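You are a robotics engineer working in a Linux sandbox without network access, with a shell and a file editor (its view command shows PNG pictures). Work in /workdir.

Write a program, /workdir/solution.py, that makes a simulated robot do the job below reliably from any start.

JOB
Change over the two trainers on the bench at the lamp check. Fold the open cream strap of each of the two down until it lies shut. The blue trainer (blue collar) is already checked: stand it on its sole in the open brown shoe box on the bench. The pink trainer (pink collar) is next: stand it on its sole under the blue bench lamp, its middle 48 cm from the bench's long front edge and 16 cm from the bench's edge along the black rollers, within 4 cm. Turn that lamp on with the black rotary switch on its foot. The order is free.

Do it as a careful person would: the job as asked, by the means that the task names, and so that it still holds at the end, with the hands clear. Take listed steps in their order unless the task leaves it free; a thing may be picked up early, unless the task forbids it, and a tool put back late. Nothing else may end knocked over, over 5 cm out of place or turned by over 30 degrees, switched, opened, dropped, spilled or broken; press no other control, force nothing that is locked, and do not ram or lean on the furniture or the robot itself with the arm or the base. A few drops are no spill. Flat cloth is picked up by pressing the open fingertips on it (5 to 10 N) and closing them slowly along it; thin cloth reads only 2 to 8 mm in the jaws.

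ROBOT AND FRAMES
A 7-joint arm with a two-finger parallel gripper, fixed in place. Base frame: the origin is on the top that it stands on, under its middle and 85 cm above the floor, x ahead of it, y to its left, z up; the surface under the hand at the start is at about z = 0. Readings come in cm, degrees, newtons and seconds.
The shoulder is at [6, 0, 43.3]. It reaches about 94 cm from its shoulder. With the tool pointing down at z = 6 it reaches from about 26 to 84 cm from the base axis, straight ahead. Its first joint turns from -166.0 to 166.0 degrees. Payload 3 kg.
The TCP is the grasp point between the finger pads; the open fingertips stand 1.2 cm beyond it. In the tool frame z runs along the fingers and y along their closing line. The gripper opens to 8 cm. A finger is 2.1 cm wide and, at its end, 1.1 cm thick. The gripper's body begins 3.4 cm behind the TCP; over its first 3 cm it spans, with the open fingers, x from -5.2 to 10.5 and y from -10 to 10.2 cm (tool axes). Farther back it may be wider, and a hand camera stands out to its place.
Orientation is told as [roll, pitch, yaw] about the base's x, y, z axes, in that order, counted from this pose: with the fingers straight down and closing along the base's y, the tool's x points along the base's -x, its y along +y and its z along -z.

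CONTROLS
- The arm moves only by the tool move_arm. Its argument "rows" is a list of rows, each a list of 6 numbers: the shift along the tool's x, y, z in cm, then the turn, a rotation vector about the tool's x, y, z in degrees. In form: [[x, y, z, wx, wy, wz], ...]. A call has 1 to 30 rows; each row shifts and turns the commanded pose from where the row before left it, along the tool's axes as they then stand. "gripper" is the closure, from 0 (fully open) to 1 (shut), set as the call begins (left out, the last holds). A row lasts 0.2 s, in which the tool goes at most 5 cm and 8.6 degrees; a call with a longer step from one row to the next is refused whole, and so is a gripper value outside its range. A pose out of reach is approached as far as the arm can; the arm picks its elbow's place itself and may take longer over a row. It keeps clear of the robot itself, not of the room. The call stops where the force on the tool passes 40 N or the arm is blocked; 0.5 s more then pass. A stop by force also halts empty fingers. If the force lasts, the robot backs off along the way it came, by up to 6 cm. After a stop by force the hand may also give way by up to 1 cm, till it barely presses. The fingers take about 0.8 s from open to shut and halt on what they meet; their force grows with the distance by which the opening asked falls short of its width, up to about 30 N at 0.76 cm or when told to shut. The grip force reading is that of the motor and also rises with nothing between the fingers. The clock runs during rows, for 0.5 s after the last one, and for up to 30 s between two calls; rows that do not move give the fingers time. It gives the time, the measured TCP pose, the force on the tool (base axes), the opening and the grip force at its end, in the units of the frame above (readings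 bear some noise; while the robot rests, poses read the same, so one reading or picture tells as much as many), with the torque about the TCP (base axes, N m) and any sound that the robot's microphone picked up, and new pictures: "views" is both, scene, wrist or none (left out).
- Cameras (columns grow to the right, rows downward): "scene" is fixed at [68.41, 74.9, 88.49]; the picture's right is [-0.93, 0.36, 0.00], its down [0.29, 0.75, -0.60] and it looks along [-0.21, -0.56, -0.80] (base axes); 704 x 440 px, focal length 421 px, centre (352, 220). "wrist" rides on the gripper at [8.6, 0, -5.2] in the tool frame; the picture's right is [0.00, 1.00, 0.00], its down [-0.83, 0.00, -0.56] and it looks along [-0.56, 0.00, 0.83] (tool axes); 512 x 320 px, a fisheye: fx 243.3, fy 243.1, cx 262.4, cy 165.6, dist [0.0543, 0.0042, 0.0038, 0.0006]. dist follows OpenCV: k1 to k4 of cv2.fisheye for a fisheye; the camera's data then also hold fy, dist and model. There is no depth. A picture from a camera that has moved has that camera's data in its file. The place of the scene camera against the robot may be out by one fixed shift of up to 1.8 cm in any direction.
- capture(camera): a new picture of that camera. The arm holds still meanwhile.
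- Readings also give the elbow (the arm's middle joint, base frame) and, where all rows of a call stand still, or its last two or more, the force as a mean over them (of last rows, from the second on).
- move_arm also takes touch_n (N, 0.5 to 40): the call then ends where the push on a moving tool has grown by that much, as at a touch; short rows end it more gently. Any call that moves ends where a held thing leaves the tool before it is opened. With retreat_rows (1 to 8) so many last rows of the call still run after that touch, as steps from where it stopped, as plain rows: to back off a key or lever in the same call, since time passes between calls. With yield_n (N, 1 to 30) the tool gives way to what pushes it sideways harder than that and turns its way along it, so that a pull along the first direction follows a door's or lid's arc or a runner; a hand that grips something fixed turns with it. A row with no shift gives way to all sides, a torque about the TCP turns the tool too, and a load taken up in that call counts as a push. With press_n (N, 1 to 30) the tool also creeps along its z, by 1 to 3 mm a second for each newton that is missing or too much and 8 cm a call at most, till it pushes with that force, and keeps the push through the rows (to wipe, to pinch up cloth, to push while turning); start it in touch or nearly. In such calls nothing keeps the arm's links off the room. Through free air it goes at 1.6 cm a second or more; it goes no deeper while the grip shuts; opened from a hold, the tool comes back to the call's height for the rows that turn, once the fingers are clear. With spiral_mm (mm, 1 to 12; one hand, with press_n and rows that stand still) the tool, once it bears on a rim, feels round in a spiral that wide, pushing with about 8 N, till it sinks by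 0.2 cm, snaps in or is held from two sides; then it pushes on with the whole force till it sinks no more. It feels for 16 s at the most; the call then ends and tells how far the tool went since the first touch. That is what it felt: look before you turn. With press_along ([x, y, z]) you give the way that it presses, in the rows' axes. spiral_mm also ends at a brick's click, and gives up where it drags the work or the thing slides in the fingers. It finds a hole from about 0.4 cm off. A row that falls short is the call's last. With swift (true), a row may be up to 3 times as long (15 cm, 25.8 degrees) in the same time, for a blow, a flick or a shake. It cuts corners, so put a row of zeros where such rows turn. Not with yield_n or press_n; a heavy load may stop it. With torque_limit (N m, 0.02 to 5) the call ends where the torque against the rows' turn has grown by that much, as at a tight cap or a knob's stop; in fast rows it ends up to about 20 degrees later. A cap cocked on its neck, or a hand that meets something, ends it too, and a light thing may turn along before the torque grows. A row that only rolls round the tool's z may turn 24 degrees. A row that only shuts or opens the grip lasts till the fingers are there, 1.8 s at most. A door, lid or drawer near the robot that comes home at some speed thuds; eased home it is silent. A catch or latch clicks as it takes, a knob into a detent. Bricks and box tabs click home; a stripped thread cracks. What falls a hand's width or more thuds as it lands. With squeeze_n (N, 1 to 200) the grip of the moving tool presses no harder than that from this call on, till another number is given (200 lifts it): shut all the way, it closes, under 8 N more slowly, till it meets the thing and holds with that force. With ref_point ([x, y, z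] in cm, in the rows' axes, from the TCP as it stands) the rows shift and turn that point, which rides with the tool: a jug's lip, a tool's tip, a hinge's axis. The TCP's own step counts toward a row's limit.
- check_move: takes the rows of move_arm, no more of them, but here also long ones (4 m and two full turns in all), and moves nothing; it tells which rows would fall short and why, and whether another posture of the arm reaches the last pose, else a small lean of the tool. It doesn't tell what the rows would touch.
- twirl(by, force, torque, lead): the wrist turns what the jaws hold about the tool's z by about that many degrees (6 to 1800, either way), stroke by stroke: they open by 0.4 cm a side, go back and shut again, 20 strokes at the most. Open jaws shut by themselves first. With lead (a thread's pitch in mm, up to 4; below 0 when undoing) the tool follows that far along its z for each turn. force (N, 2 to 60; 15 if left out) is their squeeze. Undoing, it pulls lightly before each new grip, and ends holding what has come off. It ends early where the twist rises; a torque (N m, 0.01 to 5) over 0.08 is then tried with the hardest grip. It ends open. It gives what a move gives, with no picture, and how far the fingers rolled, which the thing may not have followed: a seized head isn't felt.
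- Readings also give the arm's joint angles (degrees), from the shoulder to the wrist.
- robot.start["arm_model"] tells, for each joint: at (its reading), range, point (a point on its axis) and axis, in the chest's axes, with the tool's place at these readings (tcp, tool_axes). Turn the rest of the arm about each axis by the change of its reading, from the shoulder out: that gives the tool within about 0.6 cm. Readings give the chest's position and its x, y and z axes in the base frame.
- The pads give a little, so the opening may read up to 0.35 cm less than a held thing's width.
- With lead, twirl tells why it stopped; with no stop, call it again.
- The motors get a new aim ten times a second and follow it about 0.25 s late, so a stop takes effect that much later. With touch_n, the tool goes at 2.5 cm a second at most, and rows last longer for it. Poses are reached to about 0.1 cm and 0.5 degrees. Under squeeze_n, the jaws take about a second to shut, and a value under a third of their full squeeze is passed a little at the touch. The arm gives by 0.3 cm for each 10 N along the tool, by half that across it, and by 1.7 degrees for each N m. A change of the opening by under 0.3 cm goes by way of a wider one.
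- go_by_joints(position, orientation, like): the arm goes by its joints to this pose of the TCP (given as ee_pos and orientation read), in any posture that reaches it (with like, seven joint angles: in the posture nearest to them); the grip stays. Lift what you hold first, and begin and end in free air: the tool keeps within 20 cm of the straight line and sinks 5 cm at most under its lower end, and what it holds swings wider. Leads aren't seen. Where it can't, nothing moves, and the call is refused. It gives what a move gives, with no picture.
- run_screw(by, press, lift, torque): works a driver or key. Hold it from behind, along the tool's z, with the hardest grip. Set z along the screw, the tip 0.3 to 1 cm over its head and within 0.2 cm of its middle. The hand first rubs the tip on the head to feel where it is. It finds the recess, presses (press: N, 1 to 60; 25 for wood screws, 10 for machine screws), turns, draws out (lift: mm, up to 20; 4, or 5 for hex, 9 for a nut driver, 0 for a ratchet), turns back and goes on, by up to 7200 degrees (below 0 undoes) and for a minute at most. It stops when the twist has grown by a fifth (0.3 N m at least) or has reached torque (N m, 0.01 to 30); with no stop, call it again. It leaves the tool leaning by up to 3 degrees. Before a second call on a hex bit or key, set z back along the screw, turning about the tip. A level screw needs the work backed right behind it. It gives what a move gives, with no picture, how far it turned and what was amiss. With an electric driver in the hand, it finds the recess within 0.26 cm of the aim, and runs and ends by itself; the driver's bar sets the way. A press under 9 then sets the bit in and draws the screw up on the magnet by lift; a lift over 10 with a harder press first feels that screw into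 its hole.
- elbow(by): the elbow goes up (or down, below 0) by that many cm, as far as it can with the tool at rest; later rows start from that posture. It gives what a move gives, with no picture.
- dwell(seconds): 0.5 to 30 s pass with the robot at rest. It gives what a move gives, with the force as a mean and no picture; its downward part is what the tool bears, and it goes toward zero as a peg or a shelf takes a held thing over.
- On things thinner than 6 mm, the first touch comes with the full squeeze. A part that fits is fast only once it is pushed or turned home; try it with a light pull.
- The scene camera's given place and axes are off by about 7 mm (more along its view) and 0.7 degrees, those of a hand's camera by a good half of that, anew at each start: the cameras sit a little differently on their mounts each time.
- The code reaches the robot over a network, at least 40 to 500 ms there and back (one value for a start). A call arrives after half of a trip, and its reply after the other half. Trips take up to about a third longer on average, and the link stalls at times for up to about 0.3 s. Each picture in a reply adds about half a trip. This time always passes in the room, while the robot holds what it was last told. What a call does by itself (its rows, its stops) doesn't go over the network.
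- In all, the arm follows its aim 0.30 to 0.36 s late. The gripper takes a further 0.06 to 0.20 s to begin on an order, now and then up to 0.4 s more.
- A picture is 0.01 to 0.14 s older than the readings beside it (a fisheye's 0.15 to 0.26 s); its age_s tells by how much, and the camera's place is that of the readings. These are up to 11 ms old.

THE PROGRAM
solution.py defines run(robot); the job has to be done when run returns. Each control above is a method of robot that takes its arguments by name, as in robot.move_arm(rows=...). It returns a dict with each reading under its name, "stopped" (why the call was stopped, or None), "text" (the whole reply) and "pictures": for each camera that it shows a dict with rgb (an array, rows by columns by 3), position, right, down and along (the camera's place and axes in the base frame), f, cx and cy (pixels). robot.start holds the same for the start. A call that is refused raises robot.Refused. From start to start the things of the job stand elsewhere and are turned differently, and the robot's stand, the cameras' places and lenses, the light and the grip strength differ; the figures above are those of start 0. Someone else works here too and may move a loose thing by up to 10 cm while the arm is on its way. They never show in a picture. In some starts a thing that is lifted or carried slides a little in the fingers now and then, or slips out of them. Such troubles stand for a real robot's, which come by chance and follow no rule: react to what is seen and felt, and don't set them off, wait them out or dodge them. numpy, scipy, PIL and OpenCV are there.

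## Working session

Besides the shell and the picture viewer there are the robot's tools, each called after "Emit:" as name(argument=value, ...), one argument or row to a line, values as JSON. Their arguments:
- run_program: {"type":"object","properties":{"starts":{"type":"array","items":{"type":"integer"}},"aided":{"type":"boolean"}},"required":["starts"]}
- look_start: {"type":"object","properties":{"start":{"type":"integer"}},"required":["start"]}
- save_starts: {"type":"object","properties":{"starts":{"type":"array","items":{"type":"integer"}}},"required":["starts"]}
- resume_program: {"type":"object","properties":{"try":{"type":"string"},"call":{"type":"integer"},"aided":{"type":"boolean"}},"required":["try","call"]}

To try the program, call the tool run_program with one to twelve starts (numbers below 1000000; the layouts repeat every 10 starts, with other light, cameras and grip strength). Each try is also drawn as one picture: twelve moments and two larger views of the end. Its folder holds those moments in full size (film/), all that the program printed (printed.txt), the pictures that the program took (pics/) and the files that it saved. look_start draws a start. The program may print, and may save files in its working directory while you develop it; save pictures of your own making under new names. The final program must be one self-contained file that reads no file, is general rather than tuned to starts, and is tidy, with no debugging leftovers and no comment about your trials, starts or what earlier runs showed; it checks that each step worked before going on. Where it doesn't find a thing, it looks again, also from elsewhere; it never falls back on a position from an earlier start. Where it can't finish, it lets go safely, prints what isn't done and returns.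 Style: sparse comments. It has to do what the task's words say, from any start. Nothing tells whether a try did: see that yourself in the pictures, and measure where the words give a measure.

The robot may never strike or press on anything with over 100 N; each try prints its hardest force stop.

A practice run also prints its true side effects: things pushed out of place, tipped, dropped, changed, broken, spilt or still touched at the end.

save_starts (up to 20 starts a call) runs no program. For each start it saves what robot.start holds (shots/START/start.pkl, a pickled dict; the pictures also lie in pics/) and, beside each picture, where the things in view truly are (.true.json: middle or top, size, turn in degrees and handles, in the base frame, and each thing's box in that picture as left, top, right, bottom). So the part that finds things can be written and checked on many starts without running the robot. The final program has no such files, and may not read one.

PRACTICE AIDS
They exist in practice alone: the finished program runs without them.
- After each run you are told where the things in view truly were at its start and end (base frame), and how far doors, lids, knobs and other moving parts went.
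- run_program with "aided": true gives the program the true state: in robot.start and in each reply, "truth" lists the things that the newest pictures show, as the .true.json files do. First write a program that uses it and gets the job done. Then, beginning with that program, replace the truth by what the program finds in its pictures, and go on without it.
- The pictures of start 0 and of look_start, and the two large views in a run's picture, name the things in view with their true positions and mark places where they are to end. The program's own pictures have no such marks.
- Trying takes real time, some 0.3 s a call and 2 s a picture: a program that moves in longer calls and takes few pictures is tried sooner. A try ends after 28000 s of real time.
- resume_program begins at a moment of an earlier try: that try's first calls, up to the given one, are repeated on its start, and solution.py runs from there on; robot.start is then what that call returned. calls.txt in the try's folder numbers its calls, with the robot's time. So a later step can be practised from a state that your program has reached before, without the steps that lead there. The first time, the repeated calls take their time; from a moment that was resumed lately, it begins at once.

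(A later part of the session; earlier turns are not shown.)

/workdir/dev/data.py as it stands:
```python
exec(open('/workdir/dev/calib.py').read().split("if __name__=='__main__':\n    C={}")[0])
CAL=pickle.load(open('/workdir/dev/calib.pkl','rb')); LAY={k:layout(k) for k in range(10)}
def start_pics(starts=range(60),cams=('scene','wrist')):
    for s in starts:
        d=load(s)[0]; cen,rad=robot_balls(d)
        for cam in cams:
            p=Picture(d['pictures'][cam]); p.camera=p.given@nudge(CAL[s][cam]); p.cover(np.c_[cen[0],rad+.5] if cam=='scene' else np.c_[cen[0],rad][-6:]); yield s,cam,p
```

```bash
cd /workdir; cat src/e_job.py
```

```text
# ---------------------------------------------------------------- strokes

CAMERA = np.array([8.6, 0.0, -5.2])
SIGHT = np.array([-0.375, 0.0, 0.927])


def viewpoint(target, axes, distance):
    """The tool pose from which the hand camera sees the target clear of the fingers."""
    return pose(target - axes @ (distance * SIGHT + CAMERA), axes)


def fold_stroke(trainer, axes):
    """Tool poses that carry one point of the strap round its hinge with the shut fingertips."""
    def along(degrees):
        return trainer[:3, :3] @ turn(HINGE_AXIS, degrees) @ Y

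    poses = []
    for a, gap in [(STRAP_OPEN, 1.6)] + [(a, 0) for a in np.linspace(STRAP_OPEN, 0, 8)]:
        normal = along(a + 70)
        contact = moved(trainer, HINGE) + STRAP_RADIUS * along(a) + (STRAP_RADIUS + gap) * normal
        across = unit(normal - axes[:, 2] * (normal @ axes[:, 2]))
        overlap = 0.6 * np.clip((a - 50) / 60, 0, 1)
        poses.append(pose(contact + 1.25 * across + (overlap - 1.2) * axes[:, 2], axes))
    return [shifted(poses[0], 6 * Z)] + poses + [shifted(poses[-1], 5 * Z)]


def switch_stroke(axes, side):
    """Tool poses in the lamp's frame: one open finger sweeps the top of the switch's blade toward ON."""
    x, y, z = (grid(np.linspace(-1.05, 1.05, 8), side * np.linspace(4, 5.1, 5), np.linspace(-1.2, 1.2, 9)) @ axes.T).T
    for gap in np.arange(0.6, 1.25, 0.1):
        out = gap - y.min()
        up = 0.8 - z[y + out < 2.0].min()
        if z[y + out < 1.2].min(initial=np.inf) + up > 1.6:
            break
    first, last = 1.2 - x[z + up < 2.2].min(), -1.3 - x[z + up < 1.2].min()
    places = [[first, out + 4, up + 5], [first, out, up + 2.5], [first, out, up], [last, out, up]]
    return [pose(KNOB + place, axes) for place in places]


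Grasp = namedtuple("Grasp", "cost pose opening width ways")


def grasps():
    """Ways to hold a trainer, across its collar or by the loop on its tongue, in the trainer's frame."""
    from_above = [[0, 0, 7], [-4, 0, 6.5], [3.5, 0, 6.5], [0, 6, 4.5], [0, -6, 4.5], [-7, 0, 5]]
    for cost, x, z, lean in ((0, -6.8, 8.7, 0), (0, -6, 9.1, 9), (0.6, -5.2, 9.6, 18), (0.8, -7.3, 9.2, -10)):
        yield Grasp(cost, pose([x, 0, z], hand(0, lean)), 8.0, 5.6, [[way, [0, 0, 3.3]] for way in from_above])
    for yaw, lean in grid((0, 180, 90, -90), (0, 15, -15, 30, -30, 45)):
        if yaw != 180 or lean > -20:
            axes = hand(yaw, lean)
            ways = [[way, [0, 0, 1.5]] for way in ([0, 0, 5], [0, 0, 3], Z - 5 * axes[:, 2], 2 * Z + 4 * axes[:, 0],
                                                   2 * Z - 4 * axes[:, 0])]
            yield Grasp(1.5 + abs(lean) / 30 + 0.4 * bool(yaw), pose([-1.9, 0, 12.9 + abs(lean) / 200], axes),
                        5.5, 1.9 if yaw % 180 else 1.2, ways)


def pick_strokes(trainer, grasp):
    """Each one comes in, grips at its third pose and lifts."""
    strokes = [[trainer @ shifted(grasp.pose, by) for by in (*way, 0)] for way in grasp.ways]
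    return [stroke + [shifted(stroke[2], 1.5 * Z)] for stroke in strokes]


# ---------------------------------------------------------------- the job

class Job:
    def __init__(self, robot):
        self.robot = robot
        self.arm = Arm(robot)
        self.planner = Planner(self.arm.chain)
        self.world = World(self.arm)
        self.pictures = {}

    def capture(self):
        self.pictures = {camera: self.world.picture(camera, self.robot.capture(camera=camera)["pictures"][camera])
                         for camera in ("scene", "wrist")}
        return self.pictures

    def look(self):
        self.capture()
        if self.world.held:
            self.world.fit_hold(self.pictures["wrist"])
        return self.world.update(self.pictures)

    def check_hold(self):
        if self.world.held and self.arm.opening < 0.25:
            name = self.world.held
            self.let_go()
            raise Trouble(f"the {name} trainer slipped out of the fingers")

    def let_go(self):
        world = self.world
        T = self.arm.pose @ world.in_hand
        world.poses[world.held], world.held = level(*T[:2, 3], heading(T)), None

    def carrying_rule(self, goals):
        """A trainer is carried upright, low and away from the front edge."""
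        def measures(q):
            T = inverse(self.world.bench) @ pose(*self.arm.chain.forward(q)[:2]) @ self.world.in_hand
            return np.column_stack([T[:, 1:3, 3], tilt(T)])

        limits = np.vstack([measures(np.vstack([self.arm.q, goals])), [-14, 8, 0]]).max(0) + [3, 5, 18]
        return lambda q: (measures(q) < limits).all(1)

    def stops(self, number):
        """Tool poses in the open space over the bench."""
        world, random = self.world, self.planner.random
        frames = world.bench @ level(*random.uniform([-34, -52, 0, 2], [14, -8, 360, 22], (number, 4)).T)
        if world.held:
            return frames @ inverse(world.in_hand)
        leans = turn(X, random.normal(0, 18, number)) @ turn(Y, random.normal(0, 18, number))
        return frames @ pose(np.tile(16 * Z, (number, 1)), leans @ FINGERS_DOWN)

    def travel(self, corners):
        """Follows a route; tells whether the arm took all of it."""
        for corner in corners:
            for q in np.linspace(self.arm.q, corner, int(np.abs(corner - self.arm.q).max() / 45) + 2)[1:]:
                try:
                    stopped = self.arm.swing(q)
                except self.robot.Refused:
                    return False
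                self.check_hold()
                if stopped:
                    raise Trouble("the arm was stopped on its way")
        return True

    def approach(self, strokes, costs, prisms, extra, need):
        """Goes to the start of the best stroke that runs clear and tells which one it is."""
        arm, world, planner = self.arm, self.world, self.planner
        for effort in (1, 2, 4):
            index, q, cost = planner.postures(strokes, prisms, extra, need, 14 * effort)
            if not len(index):
                continue
            cost += np.asarray(costs)[index] + 50 * (arm.chain.clearance(q, world.obstacles(), world.riders()) < 0.3)
            best = planner.varied(q, cost + 0.015 * planner.distance(q, arm.q), 5 * effort)
            found = planner.route(arm.q, q[best], cost[best], world.obstacles(), world.riders(), self.stops(130 * effort),
                                  self.carrying_rule(q[best]) if world.held else None)
            if found and self.travel(found[1]):
                return index[best[found[0]]]
        raise NoWay("the arm found no clear way")

    def go_to_view(self, target, distance, lean=20):
        options = grid(range(0, 360, 30), (-15, 0, 15))
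        strokes = [[viewpoint(target, hand(yaw, lean + more), distance)] for yaw, more in options]
        self.approach(strokes, np.abs(options[:, 1]) / 15, self.world.obstacles(), self.world.riders(), 2.0)

    def survey(self):
        arm, world = self.arm, self.world
        for _ in range(4):
            if world.find_bench(self.capture()):
                break
            arm.shift(-6 * unit(arm.pose[:3, 3] * [1, 1, 0]), step=0.5, touch_n=3)
        else:
            raise Trouble("the bench was not found")
        world.update(self.pictures)
        self.go_to_view(moved(world.bench, [-2, -24, 0]), 42, 15)
        world.find_bench(self.capture())
        world.update(self.pictures)

    def find(self, name):
        """Looks for a thing with the hand camera: where it was last, then all over the bench."""
        world = self.world
        views = [(moved(world.bench, [x, y, 5]), 36) for x, y in ((-12, -18), (-14, -46), (14, -14), (-30, -30))]
        if name in world.poses:
            views = [(moved(world.poses[name], 7 * Z), distance) for distance in (28, 36)] + views
        for target, distance in views:
            try:
                self.go_to_view(target, distance)
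            except NoWay:
                continue
            if self.look().get(name) == "wrist":
                return
        world.lost.add(name)
        raise Trouble(f"the {NAMES[name]} was not found")

    def aim(self, name, strokes_for, costs, prisms_for, extra, need):
        """Goes to the start of a stroke and looks again; gives the stroke if the thing is still there."""
        expected = self.world.poses[name]
        k = self.approach(strokes_for(expected), costs, prisms_for(), extra, need)
        if self.look().get(name) != "wrist":
            self.find(name)
        elif apart(expected, self.world.poses[name]) < 1.5:
            return strokes_for(self.world.poses[name])[k]
        raise Moved(f"the {NAMES[name]} was not where it had been")

    def fold(self, name):
        arm, world = self.arm, self.world
        options = grid(range(0, 360, 30), (10, -5, 25), (0, -15, 15))
        costs = np.abs(options[:, 1] - 8) / 15 + np.abs(options[:, 2]) / 10

        def strokes(trainer):
            axes = [hand(heading(trainer) + yaw, lean, roll) for yaw, lean, roll in options]
            return [[viewpoint(moved(trainer, [0, -2, 7]), R, 22)] + fold_stroke(trainer, R) for R in axes]

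        def prisms():
            collar = [block((-11, -2), (-2.3, 2.3), (0, 12.6), 1.5), block((-11, 11), (-4, 4), (0, 7))]
            return np.vstack([world.obstacles(name), placed(world.poses[name], collar)])

        stroke = self.aim(name, strokes, costs, prisms, finger_balls(0), 0.8)
        arm.sounds = ""
        if arm.follow(stroke[1:2], 3.0, gripper=1.0) or arm.follow(stroke[2:3], 0.5, touch_n=4):
            arm.follow(stroke[1::-1])
            raise Trouble("the fingers met something beside the strap")
        if not arm.follow(stroke[3:-1], 0.5, touch_n=12) and "click" not in arm.sounds:
            arm.shift(-1.2 * unit(Z + world.poses[name][:3, :3] @ STRAP_UP), step=0.25, touch_n=5)
        arm.follow([shifted(arm.pose, 5 * Z), stroke[0]], 3.0)
        if self.look().get(name) != "wrist":
            self.find(name)
        pressed_before = name in world.pressed
        world.pressed.add(name)
        if world.strap_likeness(name, self.pictures["wrist"]) < 0.5 or not ("click" in arm.sounds or pressed_before):
            raise Trouble(f"the strap of the {NAMES[name]} did not shut")
        world.shut.add(name)

    def switch_on(self):
        arm, world = self.arm, self.world
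        options = grid((0, 15, 30, 45), (10, 20, 30, 40), range(60, 150, 20), (-1, 1))
        strokes = np.array([switch_stroke(hand(yaw - 90, lean) @ turn(Z, spin + 90 * (side + 1)), side)
                            for yaw, lean, spin, side in options])
        lamp = placed(world.poses["lamp"], LAMP[1:] + [block((-4.7, 4.7), (-10, -1.5), (0, 8.7))])
        arm.grip(8.0)
        k = self.approach(world.poses["lamp"] @ strokes, np.abs(options[:, 1] - 30) / 20,
                          np.vstack([world.obstacles("lamp"), lamp]), finger_balls(8), 1.0)
        self.look()
        world.fit_lamp(self.pictures["wrist"])
        stroke = world.poses["lamp"] @ strokes[k]
        arm.sounds = ""
        if arm.follow(stroke[1:3], 0.4, touch_n=3):
            arm.follow(stroke[1::-1])
            raise Trouble("the finger met something beside the switch")
        for place in np.linspace(stroke[2], stroke[3], 8)[1:]:
            if arm.follow([place], 0.12, touch_n=12) or "click" in arm.sounds:
                break
        arm.shift(world.poses["lamp"][:3, :3] @ [0.3, 0, 2.5], step=0.5)
        arm.follow(stroke[:1])
        self.check_lamp()
        if not world.lit:
            raise Trouble("the lamp did not come on")

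    def check_lamp(self):
        self.go_to_view(moved(self.world.bench, PINK_GOAL), 30)
        self.look()
        self.world.lit = self.world.glow(self.pictures) > 0.2

    def goals(self, where):
        """The poses in which a trainer may be stood there, their costs and the height from which it is lowered."""
        world = self.world
        if where == "box":
            options = grid((0, 180), (0, -12, 12, -24, 24), (0, 1))
            return ([world.poses["box"] @ level(0, 0, yaw, BOX_FLOOR) @ level(0, 0.08 * aside * off, off)
                     for yaw, off, aside in options], np.abs(options[:, 1]) / 24, BOX_HEIGHT + 2)
        if where == "lamp":
            yaws = np.arange(0, 360, 15)
            return world.bench @ level(*PINK_GOAL[:2], yaws), np.abs(np.sin(np.radians(yaws))), 5.0
        places = grid((-26, -18, -10), (-16, -25, -34), range(0, 360, 60))
        return world.bench @ level(*places.T), np.zeros(len(places)), 5.0

    def set_down_strokes(self, where, in_hand):
        goals, costs, height = self.goals(where)
        return [[shifted(goal @ inverse(in_hand), z * Z) for z in np.linspace(height, 0, 5)] for goal in goals], costs

    def least_cost(self, strokes, costs, prisms, extra):
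        index, _, cost = self.planner.postures(strokes, prisms, extra, 0.7)
        return (cost + np.asarray(costs)[index]).min(initial=np.inf)

    def choose_grasp(self, name, where):
        """The grasp with the most room both here and there, or None."""
        prisms, options = self.world.obstacles(name), []
        for grasp in grasps():
            strokes = pick_strokes(self.world.poses[name], grasp)
            options.append((grasp.cost + self.least_cost(strokes, [0] * len(strokes), prisms, finger_balls(grasp.opening)), grasp))
        least, best = np.inf, None
        for cost, grasp in sorted(options, key=lambda option: option[0]):
            if cost < least - 0.5:
                in_hand = inverse(grasp.pose)
                extra = np.vstack([finger_balls(grasp.opening), riding_balls(in_hand, TRAINER_BALLS)])
                cost += self.least_cost(*self.set_down_strokes(where, in_hand), prisms, extra)
                if cost < least:
                    least, best = cost, grasp
        return best

    def pick(self, name, grasp):
        arm, world = self.arm, self.world
        stroke = self.aim(name, lambda trainer: pick_strokes(trainer, grasp), 0.15 * np.arange(len(grasp.ways)),
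                          lambda: world.obstacles(name), finger_balls(grasp.opening), 0.6)
        arm.grip(grasp.opening)
        if arm.follow(stroke[1:3], 0.5, touch_n=4) and apart(arm.pose, stroke[2], 0) > 0.6:
            arm.follow(stroke[1::-1])
            raise Trouble(f"the hand met something above the {NAMES[name]}")
        in_hand = inverse(arm.pose) @ world.poses[name]
        arm.grip(0)
        if abs(arm.opening - grasp.width) > 0.8:
            arm.grip(grasp.opening)
            arm.follow(stroke[1::-1])
            raise Trouble(f"the fingers did not close well on the {NAMES[name]}")
        world.held, world.in_hand = name, in_hand
        arm.follow(stroke[3:], 0.4)
        self.check_hold()
        self.look()

    def set_down(self, where):
        arm, world = self.arm, self.world
        for _ in range(4):
            strokes, costs = self.set_down_strokes(where, world.in_hand)
            k = self.approach(strokes, costs, world.obstacles(), world.riders(), 0.6)
            self.look()
            stroke = self.set_down_strokes(where, world.in_hand)[0][k]
            if apart(stroke[-1], strokes[k][-1]) < 2:
                break
        arm.follow(stroke[:1], 1.0)
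        arm.follow([shifted(stroke[-1], -1.5 * Z)], 0.5, touch_n=5)
        self.check_hold()
        if arm.pose[2, 3] > stroke[-1][2, 3] + 1.5:
            arm.follow(stroke[:1], 1.0)
            raise Trouble(f"the {NAMES[world.held]} met something on its way down")
        self.let_go()
        arm.grip(min(8.0, arm.opening + 2.5))
        arm.follow(stroke[:1], 1.5)

    def carry(self, name, where):
        world = self.world
        if not world.held:
            if where == "box":
                self.find("box")
            grasp = self.choose_grasp(name, where)
            if grasp is None:
                where, grasp = "aside", self.choose_grasp(name, "aside")
            if grasp is None:
                raise NoWay(f"no grasp suits the {NAMES[name]}")
            self.pick(name, grasp)
        try:
            self.set_down(where)
        except NoWay:
            self.set_down("aside")
        self.find(name)

    def steps(self):
        """The steps that are not done yet."""
        world = self.world
        steps = [
            ("shut the strap of the blue trainer", "blue" in world.shut, lambda: self.fold("blue")),
            ("shut the strap of the pink trainer", "pink" in world.shut, lambda: self.fold("pink")),
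            ("stand the blue trainer in the box", world.stands("blue") and "box" not in world.lost and world.in_box("blue"),
             lambda: self.carry("blue", "box")),
            ("turn the lamp on", world.lit, self.switch_on),
            ("stand the pink trainer under the lamp", world.stands("pink") and world.miss("pink") < 2.5,
             lambda: self.carry("pink", "lamp"))]
        return {text: action for text, done, action in steps if not done}

    def inspect(self):
        for name in TRAINERS:
            self.find(name)
            if self.world.strap_likeness(name, self.pictures["wrist"]) < 0.3:
                self.world.shut.discard(name)
        self.world.lit = self.world.glow(self.pictures) > 0.15

    def work(self):
        self.survey()
        failures, text = Counter(), None
        for _ in range(24):
            try:
                steps = self.steps()
                if not self.world.held:
                    for name in sorted(self.world.lost):
                        self.find(name)
                    if not self.steps():
                        self.inspect()
                    steps = self.steps()
                    if not steps:
                        return
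                    text = min(steps, key=lambda text: failures[text] // 3)
                steps[text]()
            except Trouble as trouble:
                print(trouble)
                failures[text] += 3 if isinstance(trouble, NoWay) else 1
                self.look()


def run(robot):
    job = Job(robot)
    try:
        job.work()
    except Trouble as trouble:
        print(trouble)
    for text in job.steps():
        print("Not done:", text)
```

```bash
cd /workdir; cat src/d_look.py src/d_see.py
```

```text
# ---------------------------------------------------------------- looks of the things

LIGHT, DARK, BROWN, GREEN, YELLOW, BLUE, PINK, VIOLET = range(8)
BORDER = np.dtype([("place", "3f4"), ("side", "3f4"), ("normal", "3f4"), ("behind", "3f4"),
                   ("width", "f4"), ("colour", "i4")])


def border(corners, normal, colour, width, spacing, smooth=False):
    """Spots along a line on a surface that shows a colour to the line's left, for that width at least."""
    corners = np.array(corners, float)
    way = np.r_[0, np.cumsum(np.linalg.norm(np.diff(corners, axis=0), axis=1))]
    steps = np.linspace(0, way[-1], int(way[-1] / spacing) + 2)
    line = CubicSpline(way, corners)(steps) if smooth else np.array([np.interp(steps, way, c) for c in corners.T]).T
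    spots = np.zeros(len(line) - 1, BORDER)
    spots["place"] = (line[1:] + line[:-1]) / 2
    spots["normal"] = normal(spots["place"]) if callable(normal) else normal
    spots["side"] = unit(np.cross(spots["normal"], np.diff(line, axis=0)))
    spots["width"], spots["colour"] = width, colour
    return spots


def patch(middle, right, up, colour, width, spacing, sides="brtl"):
    """The bottom, right, top and left borders of a rectangle, given by its middle and half sides."""
    corners = np.array(middle) + np.array([[-1, -1], [1, -1], [1, 1], [-1, 1], [-1, -1]]) @ np.array([right, up])
    return np.concatenate([border(corners[k:k + 2], unit(np.cross(right, up)), colour, width, spacing)
                           for k in range(4) if "brtl"[k] in sides])


def disc(middle, right, up, colour, width, spacing):
    angles = np.linspace(0, 2 * np.pi, 17)[:, None]
    return border(middle + np.cos(angles) * right + np.sin(angles) * up, unit(np.cross(right, up)), colour, width, spacing)


def outline(middle, half, colour, width, spacing):
    """The edges of a block of one colour; each counts only where the face behind it is turned away."""
    faces = [(out, np.cross(Z, out), Z) for out in (X, Y, -X, -Y)] + [(Z, X, Y)]
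    spots = np.concatenate([patch(middle + out * half, right * half, up * half, colour, width, spacing)
                            for out, right, up in faces])
    spots["behind"] = -spots["side"]
    spots["side"] = unit(spots["side"] - spots["normal"])
    spots["normal"] *= 5
    return spots


def carried(T, spots):
    spots = spots.copy()
    spots["place"] = moved(T, spots["place"])
    for way in ("side", "normal", "behind"):
        spots[way] = spots[way] @ T[:3, :3].T
    return spots


def with_mirror(spots):
    return np.concatenate([spots, carried(np.diag([1.0, -1, 1, 1]), spots)])


def trainer_look(collar_colour):
    def outward(places):
        return unit(places - np.clip(places, [-7.5, 0, 3], [7, 0, 3]))

    def sideways(places):
        return unit(outward(places) * [1, 1, 0] + 0.15 * Z)

    collar = [[-2.2, 0, 12.1], [-2.7, 1.7, 11.1], [-4.5, 2.4, 10.2], [-7.3, 2.8, 9.6], [-9.5, 2.1, 10.3], [-10.6, 0, 11]]
    tongue = [[-3.7, 2.35, 10], [-1.6, 2.25, 9.5], [0.3, 1.9, 8.6], [4.7, 1.7, 6.9]]
    lace_panel = [[5.6, 3.4, 5.35], [1, 3.4, 6.7], [-3.9, 3.1, 8.1]]
    vamp = [[5.85, 0, 6.55], [5.7, 1.9, 6.3], [5.7, 3.3, 5.4]]
    toe = [[8, 3.3, 4.2], [10.1, 1.8, 4.7], [10.7, 0, 4.6]]
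    sole = [[-10.7, 0, 3.3], [-9, 2.4, 3.8], [-5.5, 3.3, 4], [-2.3, 3.7, 2.8], [3.4, 4.3, 2.65], [7, 4.1, 3.1]]
    return with_mirror(np.concatenate([
        border(collar, Z, collar_colour, 1.2, 0.5, True), border(tongue, outward, LIGHT, 1.0, 0.7, True),
        border(lace_panel, outward, LIGHT, 1.0, 0.8, True), border(vamp, outward, LIGHT, 0.8, 0.5, True),
        border(toe, outward, LIGHT, 1.6, 0.5, True), border(sole, sideways, LIGHT, 1.6, 1.0, True)]))


def strap_look():
    """The two edges of a shut strap where it crosses the dark tongue."""
    middle = HINGE + 3.44 * Y
    arc = [middle + 3.65 * (np.cos(a) * STRAP_UP + np.sin(a) * Y) for a in np.linspace(-0.5, 0.5, 7)]
    return np.concatenate([border(line, lambda places: unit(places - middle), LIGHT, 0.8, 0.3)
                           for line in (arc + 1.1 * HINGE_AXIS, arc[::-1] - 1.1 * HINGE_AXIS)])


def bench_look():
    return np.concatenate([
        border([[20, 0.2, 0], [-70, 0.2, 0]], Z, LIGHT, 4, 2.5),
        border([[-70, 0.3, 0], [20, 0.3, 0]], Z, GREEN, 4, 2.5),
        border([[0, -29, 0], [0, -85, 0]], Z, DARK, 4, 1.2),
        border([[28, -29, 0], [5, -29, 0]], Z, DARK, 3, 1.5),
        border([[6, -85, 0], [28, -85, 0]], Z, DARK, 3, 1.5),
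        outline([2.1, -28.4, 2.55], [1.5, 0.6, 2.55], YELLOW, 1.2, 1.0),
        *[disc(np.array([x, -26.7, z]), -1.7 * X, 1.7 * Z, DARK, 1.5, 1.0)
          for x, z in ((11.6, 34), (11.6, 42.5), (18.8, 42.5))]])


def lamp_look():
    return np.concatenate([
        patch([0, 0.05, 4.3], -3.4 * X, 3.95 * Z, LIGHT, 0.9, 0.7, "rtl"),
        disc(KNOB + 0.4 * Y, -1.5 * X, 1.5 * Z, DARK, 1.2, 0.6)])


def fingers_look(opening):
    """The borders of the dark finger pads, in the tool frame."""
    y = opening / 2
    return with_mirror(np.concatenate([
        border([[1.0, y + 0.83, 0.95], [1.05, y + 0.81, -0.6]], X, LIGHT, 0.25, 0.05),
        border([[1.06, y + 0.7, -0.63], [-0.62, y + 0.7, -0.62]], -Z, LIGHT, 0.25, 0.15),
        border([[1.0, y + 0.05, 0.95], [1.0, y + 0.8, 0.95]], X, LIGHT, 0.25, 0.15)]))


def box_look():
    return outline(BOX_HALF * Z, BOX_HALF - 0.15, BROWN, 3, 1.5)


# ---------------------------------------------------------------- seeing

def colour_maps(rgb):
    logs = np.log(cv2.GaussianBlur(rgb.astype(np.float32), (0, 0), 0.6) + 8)
    light = logs.mean(2)
    red, yellow = logs[..., 0] - logs[..., 1], logs[..., 1] - logs[..., 2]
    grey = (np.hypot(red, yellow) < 0.3) & (light > 4.2) & (logs.max(2) < 5.5)
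    if grey.mean() > 0.02:
        red, yellow = red - np.median(red[grey]), yellow - np.median(yellow[grey])

    def over(value, low, high):
        return np.clip((value - low) / (high - low), 0, 1)

    return np.stack([1.3 * light, -1.3 * light,
                     over(yellow, 0.12, 0.3) * over(red, 0.03, 0.12) * over(red - yellow, 0.15, 0.0) * over(yellow - red, 0.8, 0.55),
                     over(-red, 0.08, 0.4),
                     over(yellow, 0.5, 1.0),
                     over(-red - yellow, 0.15, 0.45) * over(-yellow, 0, 0.08),
                     over(red, 0.12, 0.33) * over(red - yellow, 0.03, 0.18) * over(red, 1.1, 0.8),
                     over(-yellow, 0.12, 0.22) * over(red, -0.1, -0.04) * over(light, 3.6, 4.0)])


def facing(spots, eye):
    """How much each spot counts as seen from the eye, which is given in the spots' frame."""
    ways = unit(eye - spots["place"])
    front, back = (np.einsum("...ni,ni->...n", ways, spots[key]) for key in ("normal", "behind"))
    return np.clip(5 * front - 0.4, 0, 1) * (back <= 0)


class Picture:
    def __init__(self, data, error=np.zeros(6)):
        self.data = data
        self.given = pose(data["position"], np.column_stack([data["right"], data["down"], data["along"]]))
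        self.camera = self.given @ nudge(error)
        self.maps = colour_maps(data["rgb"])
        self.free = np.zeros(self.maps.shape[1:], np.uint8)
        self.free[1:-1, 1:-1] = 1

    def pixels(self, points):
        """Where points, given in the camera's frame, appear."""
        x, y, z = np.moveaxis(points, -1, 0)
        data = self.data
        if "dist" in data:
            r = np.hypot(x, y) + 1e-6
            angle = np.arctan2(r, z)
            scale = angle * np.polyval(np.float32([*data["dist"][::-1], 1]), angle * angle) / r
        else:
            scale = 1 / np.maximum(z, 0.1)
        return np.stack([data["f"] * scale * x + data["cx"], data.get("fy", data["f"]) * scale * y + data["cy"]], -1)

    def cover(self, balls):
        """Leaves out the parts of the picture that these balls hide."""
        for centre, radius in zip(moved(inverse(self.camera), balls[:, :3]), balls[:, 3]):
            distance = np.linalg.norm(centre)
            if centre[2] > 0 and distance > 2 * radius:
                middle = np.clip(self.pixels(centre), -5000, 5000)
                cv2.circle(self.free, middle.astype(int).tolist(), int(self.data["f"] * radius / distance), 0, -1)

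    def cells(self, uv):
        height, width = self.free.shape
        return np.clip(uv[..., 1] + 0.5, 0, height - 1).astype(np.int32) * width + \
            np.clip(uv[..., 0] + 0.5, 0, width - 1).astype(np.int32)

    def contrast(self, spots, poses, width):
        """For each pose of a thing and each spot: how well the border shows there, and how much the spot counts."""
        T = (inverse(self.camera) @ np.asarray(poses)).astype(np.float32)
        offset = spots["side"] * np.minimum(spots["width"], width)[:, None]
        rotation, place = T[:, :3, :3].transpose(0, 2, 1), T[:, None, :3, 3]
        inner, outer = (self.cells(self.pixels((spots["place"] + way * offset) @ rotation + place)) for way in (1, -1))
        first = spots["colour"] * self.free.size
        step = self.maps.take(first + inner) - self.maps.take(first + outer)
        weight = facing(spots, -place @ T[:, :3, :3]) * self.free.take(inner) * self.free.take(outer)
        return np.clip(step, -0.5, 1), weight

    def match(self, spots, poses, width):
        """For each pose: the contrast of the spots in view, summed, and their number."""
        parts = [self.contrast(spots, poses[i:i + 2000], width) for i in range(0, len(poses), 2000)]
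        return np.hstack([[(step * weight).sum(1), weight.sum(1)] for step, weight in parts])

    def shows(self, colour, points):
        """Whether that colour lies at or near each point."""
        near = cv2.dilate(self.maps[colour], np.ones((15, 15), np.uint8))
        return (near * self.free).take(self.cells(self.pixels(moved(inverse(self.camera), points)))) > 0.5

    def borders(self, spots, T, reach):
        """Seeks each spot's border within reach: the pixel where it is, the way across it and its weight."""
        T = inverse(self.camera) @ T
        points = moved(T, spots["place"])
        uv = self.pixels(points)
        side = self.pixels(moved(T, spots["place"] + 0.1 * spots["side"])) - uv
        along = self.pixels(moved(T, spots["place"] + 0.1 * np.cross(spots["side"], spots["normal"]))) - uv
        across = unit(along[:, ::-1] * [1, -1] + 1e-9)
        across *= np.sign((across * side).sum(1, keepdims=True))
        distance = np.linalg.norm(points, axis=1)
        steps = np.linspace(-1, 1, 21) * np.maximum(3.0, reach * self.data["f"] / distance)[:, None]
        line = uv[:, None] + steps[..., None] * across[:, None]
        values = map_coordinates(self.maps, [np.repeat(spots["colour"], 21), *line.reshape(-1, 2).T[::-1]], order=1)
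        rise = np.maximum(0, np.diff(values.reshape(-1, 21))) * np.hanning(22)[1:-1]
        middle = (rise ** 3 * (steps[:, 1:] + steps[:, :-1]) / 2).sum(1) / ((rise ** 3).sum(1) + 1e-9)
        weight = facing(spots, inverse(T)[:3, 3]) * self.free.take(self.cells(line[:, 4:-4])).min(1)
        sharp = np.lib.stride_tricks.sliding_window_view(rise, 5, 1).sum(2).max(1)
        return uv + middle[:, None] * across, across, weight * np.clip(sharp / 0.4, 0, 1) ** 2


def fit(views, doubt, reaches):
    """Finds the numbers x that put borders where the pictures show them.

    Each view is a picture, spots and a function of x that gives their thing's pose; doubt is how large x may be.
    """
    doubt = np.asarray(doubt, float)
    x = np.zeros(len(doubt))
    for reach in reaches:
        found = [picture.borders(spots, where(x), reach) for picture, spots, where in views]

        def misses(x):
            return np.concatenate([
                ((picture.pixels(moved(inverse(picture.camera) @ where(x), spots["place"])) - uv) * across).sum(1)
                for (picture, spots, where), (uv, across, _) in zip(views, found)])

        weight = np.concatenate([w for _, _, w in found])
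        miss = misses(x)
        J = np.column_stack([(misses(x + 0.01 * d) - miss) / 0.01 for d in np.diag(doubt)])
        step, noise = np.zeros(len(x)), 0.5 + 1.5 * reach
        for _ in range(5):
            w = weight / (1 + ((miss + J @ step) / noise) ** 2) / (2 * noise) ** 2
            step = -np.linalg.solve(J.T @ (w[:, None] * J) + np.eye(len(x)), J.T @ (w * miss) + x / doubt)
        x = x + step * doubt
    return x


def likeness(pictures, spots, poses, width=0.5, wary=0.12):
    """Near 1 where a thing at that pose explains the pictures, near 0 where it does not or is out of view."""
    total, count = sum(picture.match(spots, poses, width) for picture in pictures)
    return total / (count + wary * len(spots))


def peaks(poses, scores, number, reach):
    scores = scores.copy()
    for _ in range(min(number, len(poses))):
        best = poses[scores.argmax()]
        scores[apart(poses, best, reach) < 0.6 * reach] = -1
        yield best


def settle(picture, spots, guess, doubt, pivot=np.eye(4)):
    """The likeness and pose of the best fit near a guess; it shifts and turns at the pivot."""
    def where(x):
        return guess @ pivot @ nudge(x) @ inverse(pivot)

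    T = where(fit([(picture, spots, where)], doubt, (1.6, 1.0, 0.6, 0.4)))
    return likeness([picture], spots, [T])[0], T


def search(picture, spots, poses, doubt, pivot=np.eye(4)):
    if not len(poses):
        return 0.0, None
    guesses = peaks(poses, likeness([picture], spots[::2], poses, 1.3), 4, 6)
    return max((settle(picture, spots, guess, doubt, pivot) for guess in guesses), key=lambda found: found[0])
```

```bash
cd /workdir; cat src/d_world.py; cat dev/build dev/spy.py dev/mock.py dev/lg; ls dev runs
```

```text
MOUNT = pose([8.63, 0, -5.13], [[0, -0.827, -0.5621], [1, 0, 0], [0, -0.5621, 0.827]])
FLAT = np.array([2, 2, 0.01, 0.01, 0.01, 12])
TRAINERS = ("blue", "pink")
NAMES = {"blue": "blue trainer", "pink": "pink trainer", "box": "shoe box"}
COLOURS = {"blue": BLUE, "pink": PINK, "box": BROWN}
HELD = np.array([0.7, 0.4, 0.7, 2, 10, 1.5])
FOUND, KEPT = 0.43, 0.3
COLLAR = np.array([-6.5, 0, 10.5])


class World:
    """What is known of the bench and the things on it, in the base frame."""

    def __init__(self, arm):
        self.arm = arm
        self.errors = {"scene": np.zeros(6), "wrist": np.zeros(6)}
        self.mount_likeness = 0.0
        self.survey = []
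        self.bench = None
        self.poses = {}
        self.lost = set(COLOURS)
        self.pressed, self.shut = set(), set()
        self.lit = False
        self.held = self.in_hand = None

    def riders(self):
        fingers = finger_balls(self.arm.opening)
        return np.vstack([fingers, riding_balls(self.in_hand, TRAINER_BALLS)]) if self.held else fingers

    def picture(self, camera, data):
        if camera == "wrist" and not self.held and self.mount_likeness < 0.9:
            self.calibrate_hand(data)
        picture = Picture(data, self.errors[camera])
        if camera == "wrist":
            picture.cover(riding_balls(self.arm.pose, finger_balls(self.arm.opening)))
        else:
            centres, radii = self.arm.chain.balls(self.arm.q[None], self.riders())
            picture.cover(np.column_stack([centres[0], radii + 0.6]))
        return picture

    def calibrate_hand(self, data):
        """Tells from the fingers how the hand camera really sits."""
        picture, spots = Picture(data), fingers_look(self.arm.opening)
        picture.camera = MOUNT
        shifts = grid(*[np.arange(-1.2, 1.21, 0.15)] * 2, np.arange(-1.25, 1.3, 0.25))
        scores = likeness([picture], spots, MOUNT @ pose(-shifts) @ inverse(MOUNT), 0.25)
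        guess = np.r_[shifts[np.argmax(scores - 0.05 * (shifts ** 2).sum(1))], 0, 0, 0]

        def tool(x):
            return MOUNT @ inverse(nudge(guess + x)) @ inverse(MOUNT)

        x = fit([(picture, spots, tool)], [0.5] * 3 + [0.2] * 3, (0.2, 0.1, 0.1))
        score = likeness([picture], spots, [tool(x)], 0.15)[0] / 0.89
        if score > max(0.6, self.mount_likeness):
            self.mount_likeness, self.errors["wrist"] = score, guess + x

    def find_bench(self, pictures):
        """Fits the bench, and how the fixed camera really sits, to all pictures so far; tells how well it fits."""
        self.survey += pictures.items()
        spots = np.concatenate([bench_look(), carried(pose(LAMP_FOOT), lamp_look())])
        seen = [picture for _, picture in self.survey]
        for camera, picture in self.survey:
            picture.camera = picture.given @ nudge(self.errors[camera])
        guesses = [self.bench]
        if self.bench is None:
            poses = inverse(level(*grid(range(-85, -25, 3), range(-66, -10, 3), range(-105, 106, 3)).T))
            guesses = peaks(poses, likeness(seen, bench_look()[::2], poses, 4, 1.0), 6, 10)
        fits = []
        for guess in guesses:
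            def bench(x):
                return guess @ pose([-10, -40, 0]) @ level(*x[:3]) @ pose([10, 40, 0])

            def as_seen(camera, picture):
                if camera == "wrist":
                    return bench
                return lambda x: picture.camera @ inverse(picture.given @ nudge(x[3:])) @ bench(x)

            views = [(picture, spots, as_seen(camera, picture)) for camera, picture in self.survey]
            x = fit(views, [5, 5, 5, 1.2, 1.2, 1.2, 0.5, 0.5, 0.5], (5, 4, 3, 2, 1.5, 1, 0.7, 0.5))
            total, count = sum(picture.match(spots, [where(x)], 0.8)[:, 0] for picture, _, where in views)
            fits.append((total / (count + 0.5 * len(spots)), bench(x), x[3:]))
        score, bench, error = max(fits, key=lambda found: found[0])
        if score > 0.15:
            self.bench, self.errors["scene"] = bench, error
            self.poses["lamp"] = bench @ pose(LAMP_FOOT)
            for camera, picture in self.survey:
                picture.camera = picture.given @ nudge(self.errors[camera])
        return score > 0.15

    def look_of(self, name):
        if name in TRAINERS:
            return np.concatenate([trainer_look(COLOURS[name])] + [strap_look()] * (name in self.shut))
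        return box_look() if name == "box" else lamp_look()

    def places(self, name, picture):
        """The poses on the bench that the colours in the picture leave open for a thing."""
        if name == "box":
            poses, mark = level(*grid(range(-45, 40, 2), range(-60, 4, 2), range(0, 180, 6)).T), 7 * Z
        else:
            poses, mark = level(*grid(np.arange(-50, 35, 1.2), np.arange(-76, 4, 1.2), range(0, 360, 10)).T), COLLAR
        return self.bench @ poses[picture.shows(COLOURS[name], moved(self.bench, poses[:, :3] @ np.r_[mark, 1]))]

    def locate(self, name, picture, anywhere):
        """The thing's pose in the picture, or None; it is sought near its last pose first."""
        spots, known = self.look_of(name), self.poses.get(name)
        score, T = (0.0, None) if known is None else settle(picture, spots, known, FLAT)
        if anywhere and (T is None or likeness([picture], spots, [T], wary=0.02)[0] < 0.6):
            other_score, other = search(picture, spots, self.places(name, picture), FLAT)
            if other_score > max(FOUND, score + 0.05):
                flipped = name == "box" and known is not None and other[:3, 0] @ known[:3, 0] < 0
                return other @ level(0, 0, 180 * flipped)
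        return T if score > KEPT else None

    def update(self, pictures):
        """Finds the things anew and tells which camera saw each; the hand camera is the more exact one."""
        seen = {}
        for camera, picture in pictures.items():
            for name in COLOURS:
                T = None if name == self.held else self.locate(name, picture, name not in seen)
                if T is not None:
                    seen[name] = camera
                    if camera == "wrist" or name not in self.poses or apart(T, self.poses[name]) > 2:
                        self.poses[name] = T
        self.lost -= set(seen)
        return seen

    def fit_hold(self, picture):
        """Finds how the trainer sits in the fingers."""
        spots, tool = self.look_of(self.held), self.arm.pose
        turns = [turn(Y, angle) for angle in (0, -10, 10, -22, 22)]
        guesses = np.array([tool @ pose([0, 0, 0], R) @ self.in_hand for R in turns])
        score, T = max((settle(picture, spots, guess, HELD, inverse(self.in_hand)) for guess in guesses),
                       key=lambda found: found[0] - 0.01 * apart(found[1], guesses[0]))
        if score > KEPT:
            self.in_hand = inverse(tool) @ T

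    def fit_lamp(self, picture):
        score, T = settle(picture, lamp_look(), self.bench @ pose(LAMP_FOOT), FLAT * [0.4, 0.4, 1, 1, 1, 0.1])
        if score > KEPT:
            self.poses["lamp"] = T

    def strap_likeness(self, name, picture):
        return likeness([picture], strap_look(), [self.poses[name]], 0.6)[0]

    def glow(self, pictures):
        """The share of the bench under the lamp that the pictures show in violet light."""
        points = moved(self.poses["lamp"], grid(range(-10, 11, 2), range(12, 33, 2), [0]))
        violet = count = 0
        for picture in pictures.values():
            cells = picture.cells(picture.pixels(moved(inverse(picture.camera), points)))
            violet += picture.maps[VIOLET].take(cells) @ picture.free.take(cells)
            count += picture.free.take(cells).sum()
        return violet / (count + 10)

    def obstacles(self, without=None):
        parts = [placed(self.bench, BENCH)]
        for name, T in self.poses.items():
            if name in (without, self.held):
                continue
            shape = {"lamp": LAMP, "box": BOX}.get(name) or TRAINER + OPEN_STRAP * (name not in self.shut)
            parts.append(placed(T, shape))
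        if self.lost:
            parts.append(placed(self.bench, [block((-42, 40), (-66, 6), (0, BOX_HEIGHT))]))
        return np.vstack(parts)

    def stands(self, name):
        return name not in self.lost and name != self.held and tilt(self.poses[name]) < 8

    def in_box(self, name):
        return (np.abs((inverse(self.poses["box"]) @ self.poses[name])[:2, 3]) < BOX_HALF[:2]).all()

    def miss(self, name):
        return np.linalg.norm((inverse(self.bench) @ self.poses[name])[:2, 3] - PINK_GOAL[:2])


#!/bin/bash
cd /workdir; cat src/a_geometry.py src/b_shapes.py src/c_arm.py src/d_look.py src/d_see.py src/d_world.py src/e_job.py "$@" > solution.py; python -m pyflakes solution.py 2>/dev/null; python -c "import ast;ast.parse(open('solution.py').read())"
import pickle, time, builtins
def log(*a): builtins.print(*a,file=open('log.txt','a'))
def print(*a): builtins.print(*a); log('!!',*a)
np.set_printoptions(precision=1,suppress=True,linewidth=200)
class Spy:
    def __init__(s,robot):
        s.r=robot; s.start=robot.start; s.Refused=robot.Refused; s.truth=robot.start.get('truth'); s.n=0; s.rec=[]; s.last=robot.start
    def __getattr__(s,name):
        def call(**k):
            try: o=getattr(s.r,name)(**k)
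            except s.Refused as e:
                log('   REFUSED',name,e); raise
            s.n+=1; s.truth=o.get('truth',s.truth)
            if 'ee_pos' in o: s.last=o
            w=JOB.world
            for c,p in o.get('pictures',{}).items(): s.rec.append(dict(n=s.n,cam=c,pic=p,truth=s.truth,ee=s.last['ee_pos'],ori=s.last['orientation'],w=s.last['grip_width'],q=s.last['joint angles'],
                 state=dict(poses=dict(w.poses),held=w.held,in_hand=w.in_hand,bench=w.bench,errors=dict(w.errors),shut=set(w.shut),lost=set(w.lost))))
            if name!='capture': log(f"   {s.n} {o.get('t')} {name[:4]} n{len(k.get('rows',[]))} {moved(inverse(w.bench),o['ee_pos']) if w.bench is not None else o['ee_pos']} F{o.get('ft_force')} w{o.get('grip_width')} {o.get('heard','')} {(o['stopped'] or '')[:90]}")
            return o
        return call
def traced(cls,name):
    f=getattr(cls,name)
    def g(self,*a):
        log(name.upper(),*[x for x in a if isinstance(x,str)]); t=time.process_time(); r=f(self,*a)
        if name=='choose_grasp': log('  grasp',r and (r.pose[:3,3],r.pose[:3,2],r.width),'cpu%.0f'%(time.process_time()-t))
        return r
    setattr(cls,name,g)
for n in('survey','find','fold','switch_on','check_lamp','choose_grasp','pick','set_down','inspect'): traced(Job,n)
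_update=World.update
def update(w,pictures):
    seen=_update(w,pictures); line='  look'
    for n in COLOURS:
        if n not in w.poses: continue
        T=w.arm.pose@w.in_hand if n==w.held else w.poses[n]; b=inverse(w.bench)@T
        line+=f" | {n} {'HELD' if n==w.held else seen.get(n,'-')} {b[:3,3]} {heading(b):.0f} t{tilt(b):.0f}"
        if n in seen: line+=' s%.2f'%likeness([pictures[seen[n]]],w.look_of(n),[T])[0]
        C=[t for t in SPY.truth or [] if t['name']==('box' if n=='box' else 'left trainer')]
        if C:
            m=moved(T,[0,0,.4 if n=='box' else 6.6]); t=min(C,key=lambda t:np.linalg.norm(m-t.get('centre',t.get('top')))); e=np.linalg.norm(m-t.get('centre',t.get('top')))
            line+=f" E{e:.1f}/{wrap(2*(heading(T)-t['yaw']))/2:.0f}/t{t.get('tilt',0)}"
    log(line); return seen
World.update=update
_run=run
_init=Job.__init__
def init(j,r):
    global JOB
    _init(j,r); JOB=j
Job.__init__=init
def run(robot):
    global SPY
    SPY=Spy(robot)
    try: _run(SPY)
    finally:
        log('cpu',time.process_time()); pickle.dump(SPY.rec,open('rec.pkl','wb'))
exec(open('/workdir/dev/data.py').read())
exec(compile(open('/workdir/src/e_job.py').read(),'e_job','exec'))
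import time
class Mock:
    class Refused(Exception): pass
    def __init__(s,start):
        s.start=start; s.ch=Chain(start); s.q=np.array(start['joint angles'],float); s.w=8; s.n=0; s.swings=0; s.least=9; s.notes=[]
        s.start=dict(start,**s.reply())
    def reply(s,stopped=None):
        t,R=s.ch.forward(s.q[None])[:2]; s.T=pose(t[0],R[0])
        return {'joint angles':s.q,'grip_width':s.w,'ee_pos':t[0],'orientation':Rotation.from_matrix(R[0]@FINGERS_DOWN).as_euler('xyz',degrees=True),'stopped':stopped,'heard':'click' if s.n else '','ft_force':[0,0,0]}
    def go_by_joints(s,position,orientation,like): s.q=np.array(like); s.swings+=1; return s.reply()
    def dwell(s,seconds): return s.reply()
    def move_arm(s,rows,gripper=None,**k):
        s.n+=1; T=s.T
        if gripper is not None: s.w=max(8*(1-gripper),s.width if gripper==1 and len(rows)==1 else 0)
        for r in rows:
            T=T@nudge(np.array(r,float)); s.q=s.ch.solve(T[None],s.q[None],4)[0][0]
            w=s.job.world
            if w.held and k.get('touch_n') and (T@w.in_hand)[2,3]<0: return s.reply('touch')
        return s.reply()
def mock(s,blue,pink,box):
    r=Mock(load(s)[0]); j=Job(r); r.job=j; w=j.world; B=truebench(s); r.width=0
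    w.bench=B; w.poses=dict(lamp=B@pose(LAMP_FOOT),blue=blue,pink=pink,box=box)
    j.capture=lambda:{}; j.pictures={'wrist':None}; w.find_bench=lambda p:True; w.fit_hold=w.fit_lamp=lambda p:None
    def update(p): w.lost=set(); return {n:'wrist' for n in COLOURS}
    w.update=update; w.strap_likeness=lambda *a:1; w.glow=lambda p:1
    def timed(o,name):
        f=getattr(o,name)
        def g(*a):
            t=time.process_time(); n=r.swings
            if name=='pick': r.width=a[1].width; r.notes.append('G%.0f/%.0f,%.0f,%.0f'%(a[1].width,*(a[1].pose[:3,2]*10)[:2],a[1].pose[0,0]))
            try: return f(*a)
            finally: r.notes.append(f"{name[:4]}{'>'+a[0] if name=='set_down' else ''} {time.process_time()-t:.0f}s/{r.swings-n}")
        setattr(o,name,g)
    for n in('survey','fold','switch_on','pick','set_down'): timed(j,n)
    f=j.planner.route
    def route(*a):
        o=f(*a)
        if o is None: r.notes.append('NOROUTE')
        return o
    j.planner.route=route
    globals()['print']=lambda *a:r.notes.append('!!'+str(a[0]))
    t=time.process_time()
    try: j.work()
    except Trouble as e: r.notes.append('FAIL '+str(e))
    del globals()['print']
    print(s,'OK' if not j.steps() else 'UNDONE',f'{time.process_time()-t:.0f}s/{r.swings}',' '.join(r.notes),flush=True)
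    return j
if __name__=='__main__':
  for s in map(int,sys.argv[2:]):
    L={n:T for _,T,n in LAY[s%10]}
    if sys.argv[1]=='r':
        g=np.random.default_rng(s); B=truebench(s)
        while True:
            P=[g.uniform([-24,-56,0],[-6,-32,360]),g.uniform([-24,-22,0],[-8,-7,360]),g.uniform([12,-15,0],[19.5,-8,180])]; b,p,x=[B@level(*v) for v in P]
            ball=lambda T:(riding_balls(T,TRAINER_BALLS)[None,:,:3],TRAINER_BALLS[:,3])
            if gaps(*ball(b),np.vstack([placed(p,TRAINER+OPEN_STRAP),placed(x,BOX),placed(B,BENCH[4:])]))>1.5 and gaps(*ball(p),placed(x,BOX))>1.5: break
        print(*[v.round() for v in P],end=' '); mock(s%60,b,p,x)
    else: mock(s,L[BLUE],L[PINK],L[BROWN])
#!/bin/bash
cat /workdir/runs/$1*/log.txt | sed 's/stopped in row/s/; s/the force on the tool changed by as much as was asked[^|]*/touch /' | cut -c1-${2:-170}
dev:
arm0.py
build
bundle.py
calib.pkl
calib.py
common.py
data.py
dv.py
hull.py
knobfit.py
knobplan.py
knobplan2.py
knobplan3.py
lampfit.py
lg
lib0.py
main1.py
main2.py
main3.py
mock.py
refine.py
replay.py
spy.py
t_b8.py
t_box.py
t_box2.py
t_box3.py
t_grasp.py
t_mount.py
t_rec.py
t_start.py
truth_world.py

runs:
002_start1
003_start10
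004_start10
005_start10
006_start10
007_start10
008_start10
009_start10
010_start10
011_start1
012_start1
015_start9
016_start10
017_start8
018_start9
```

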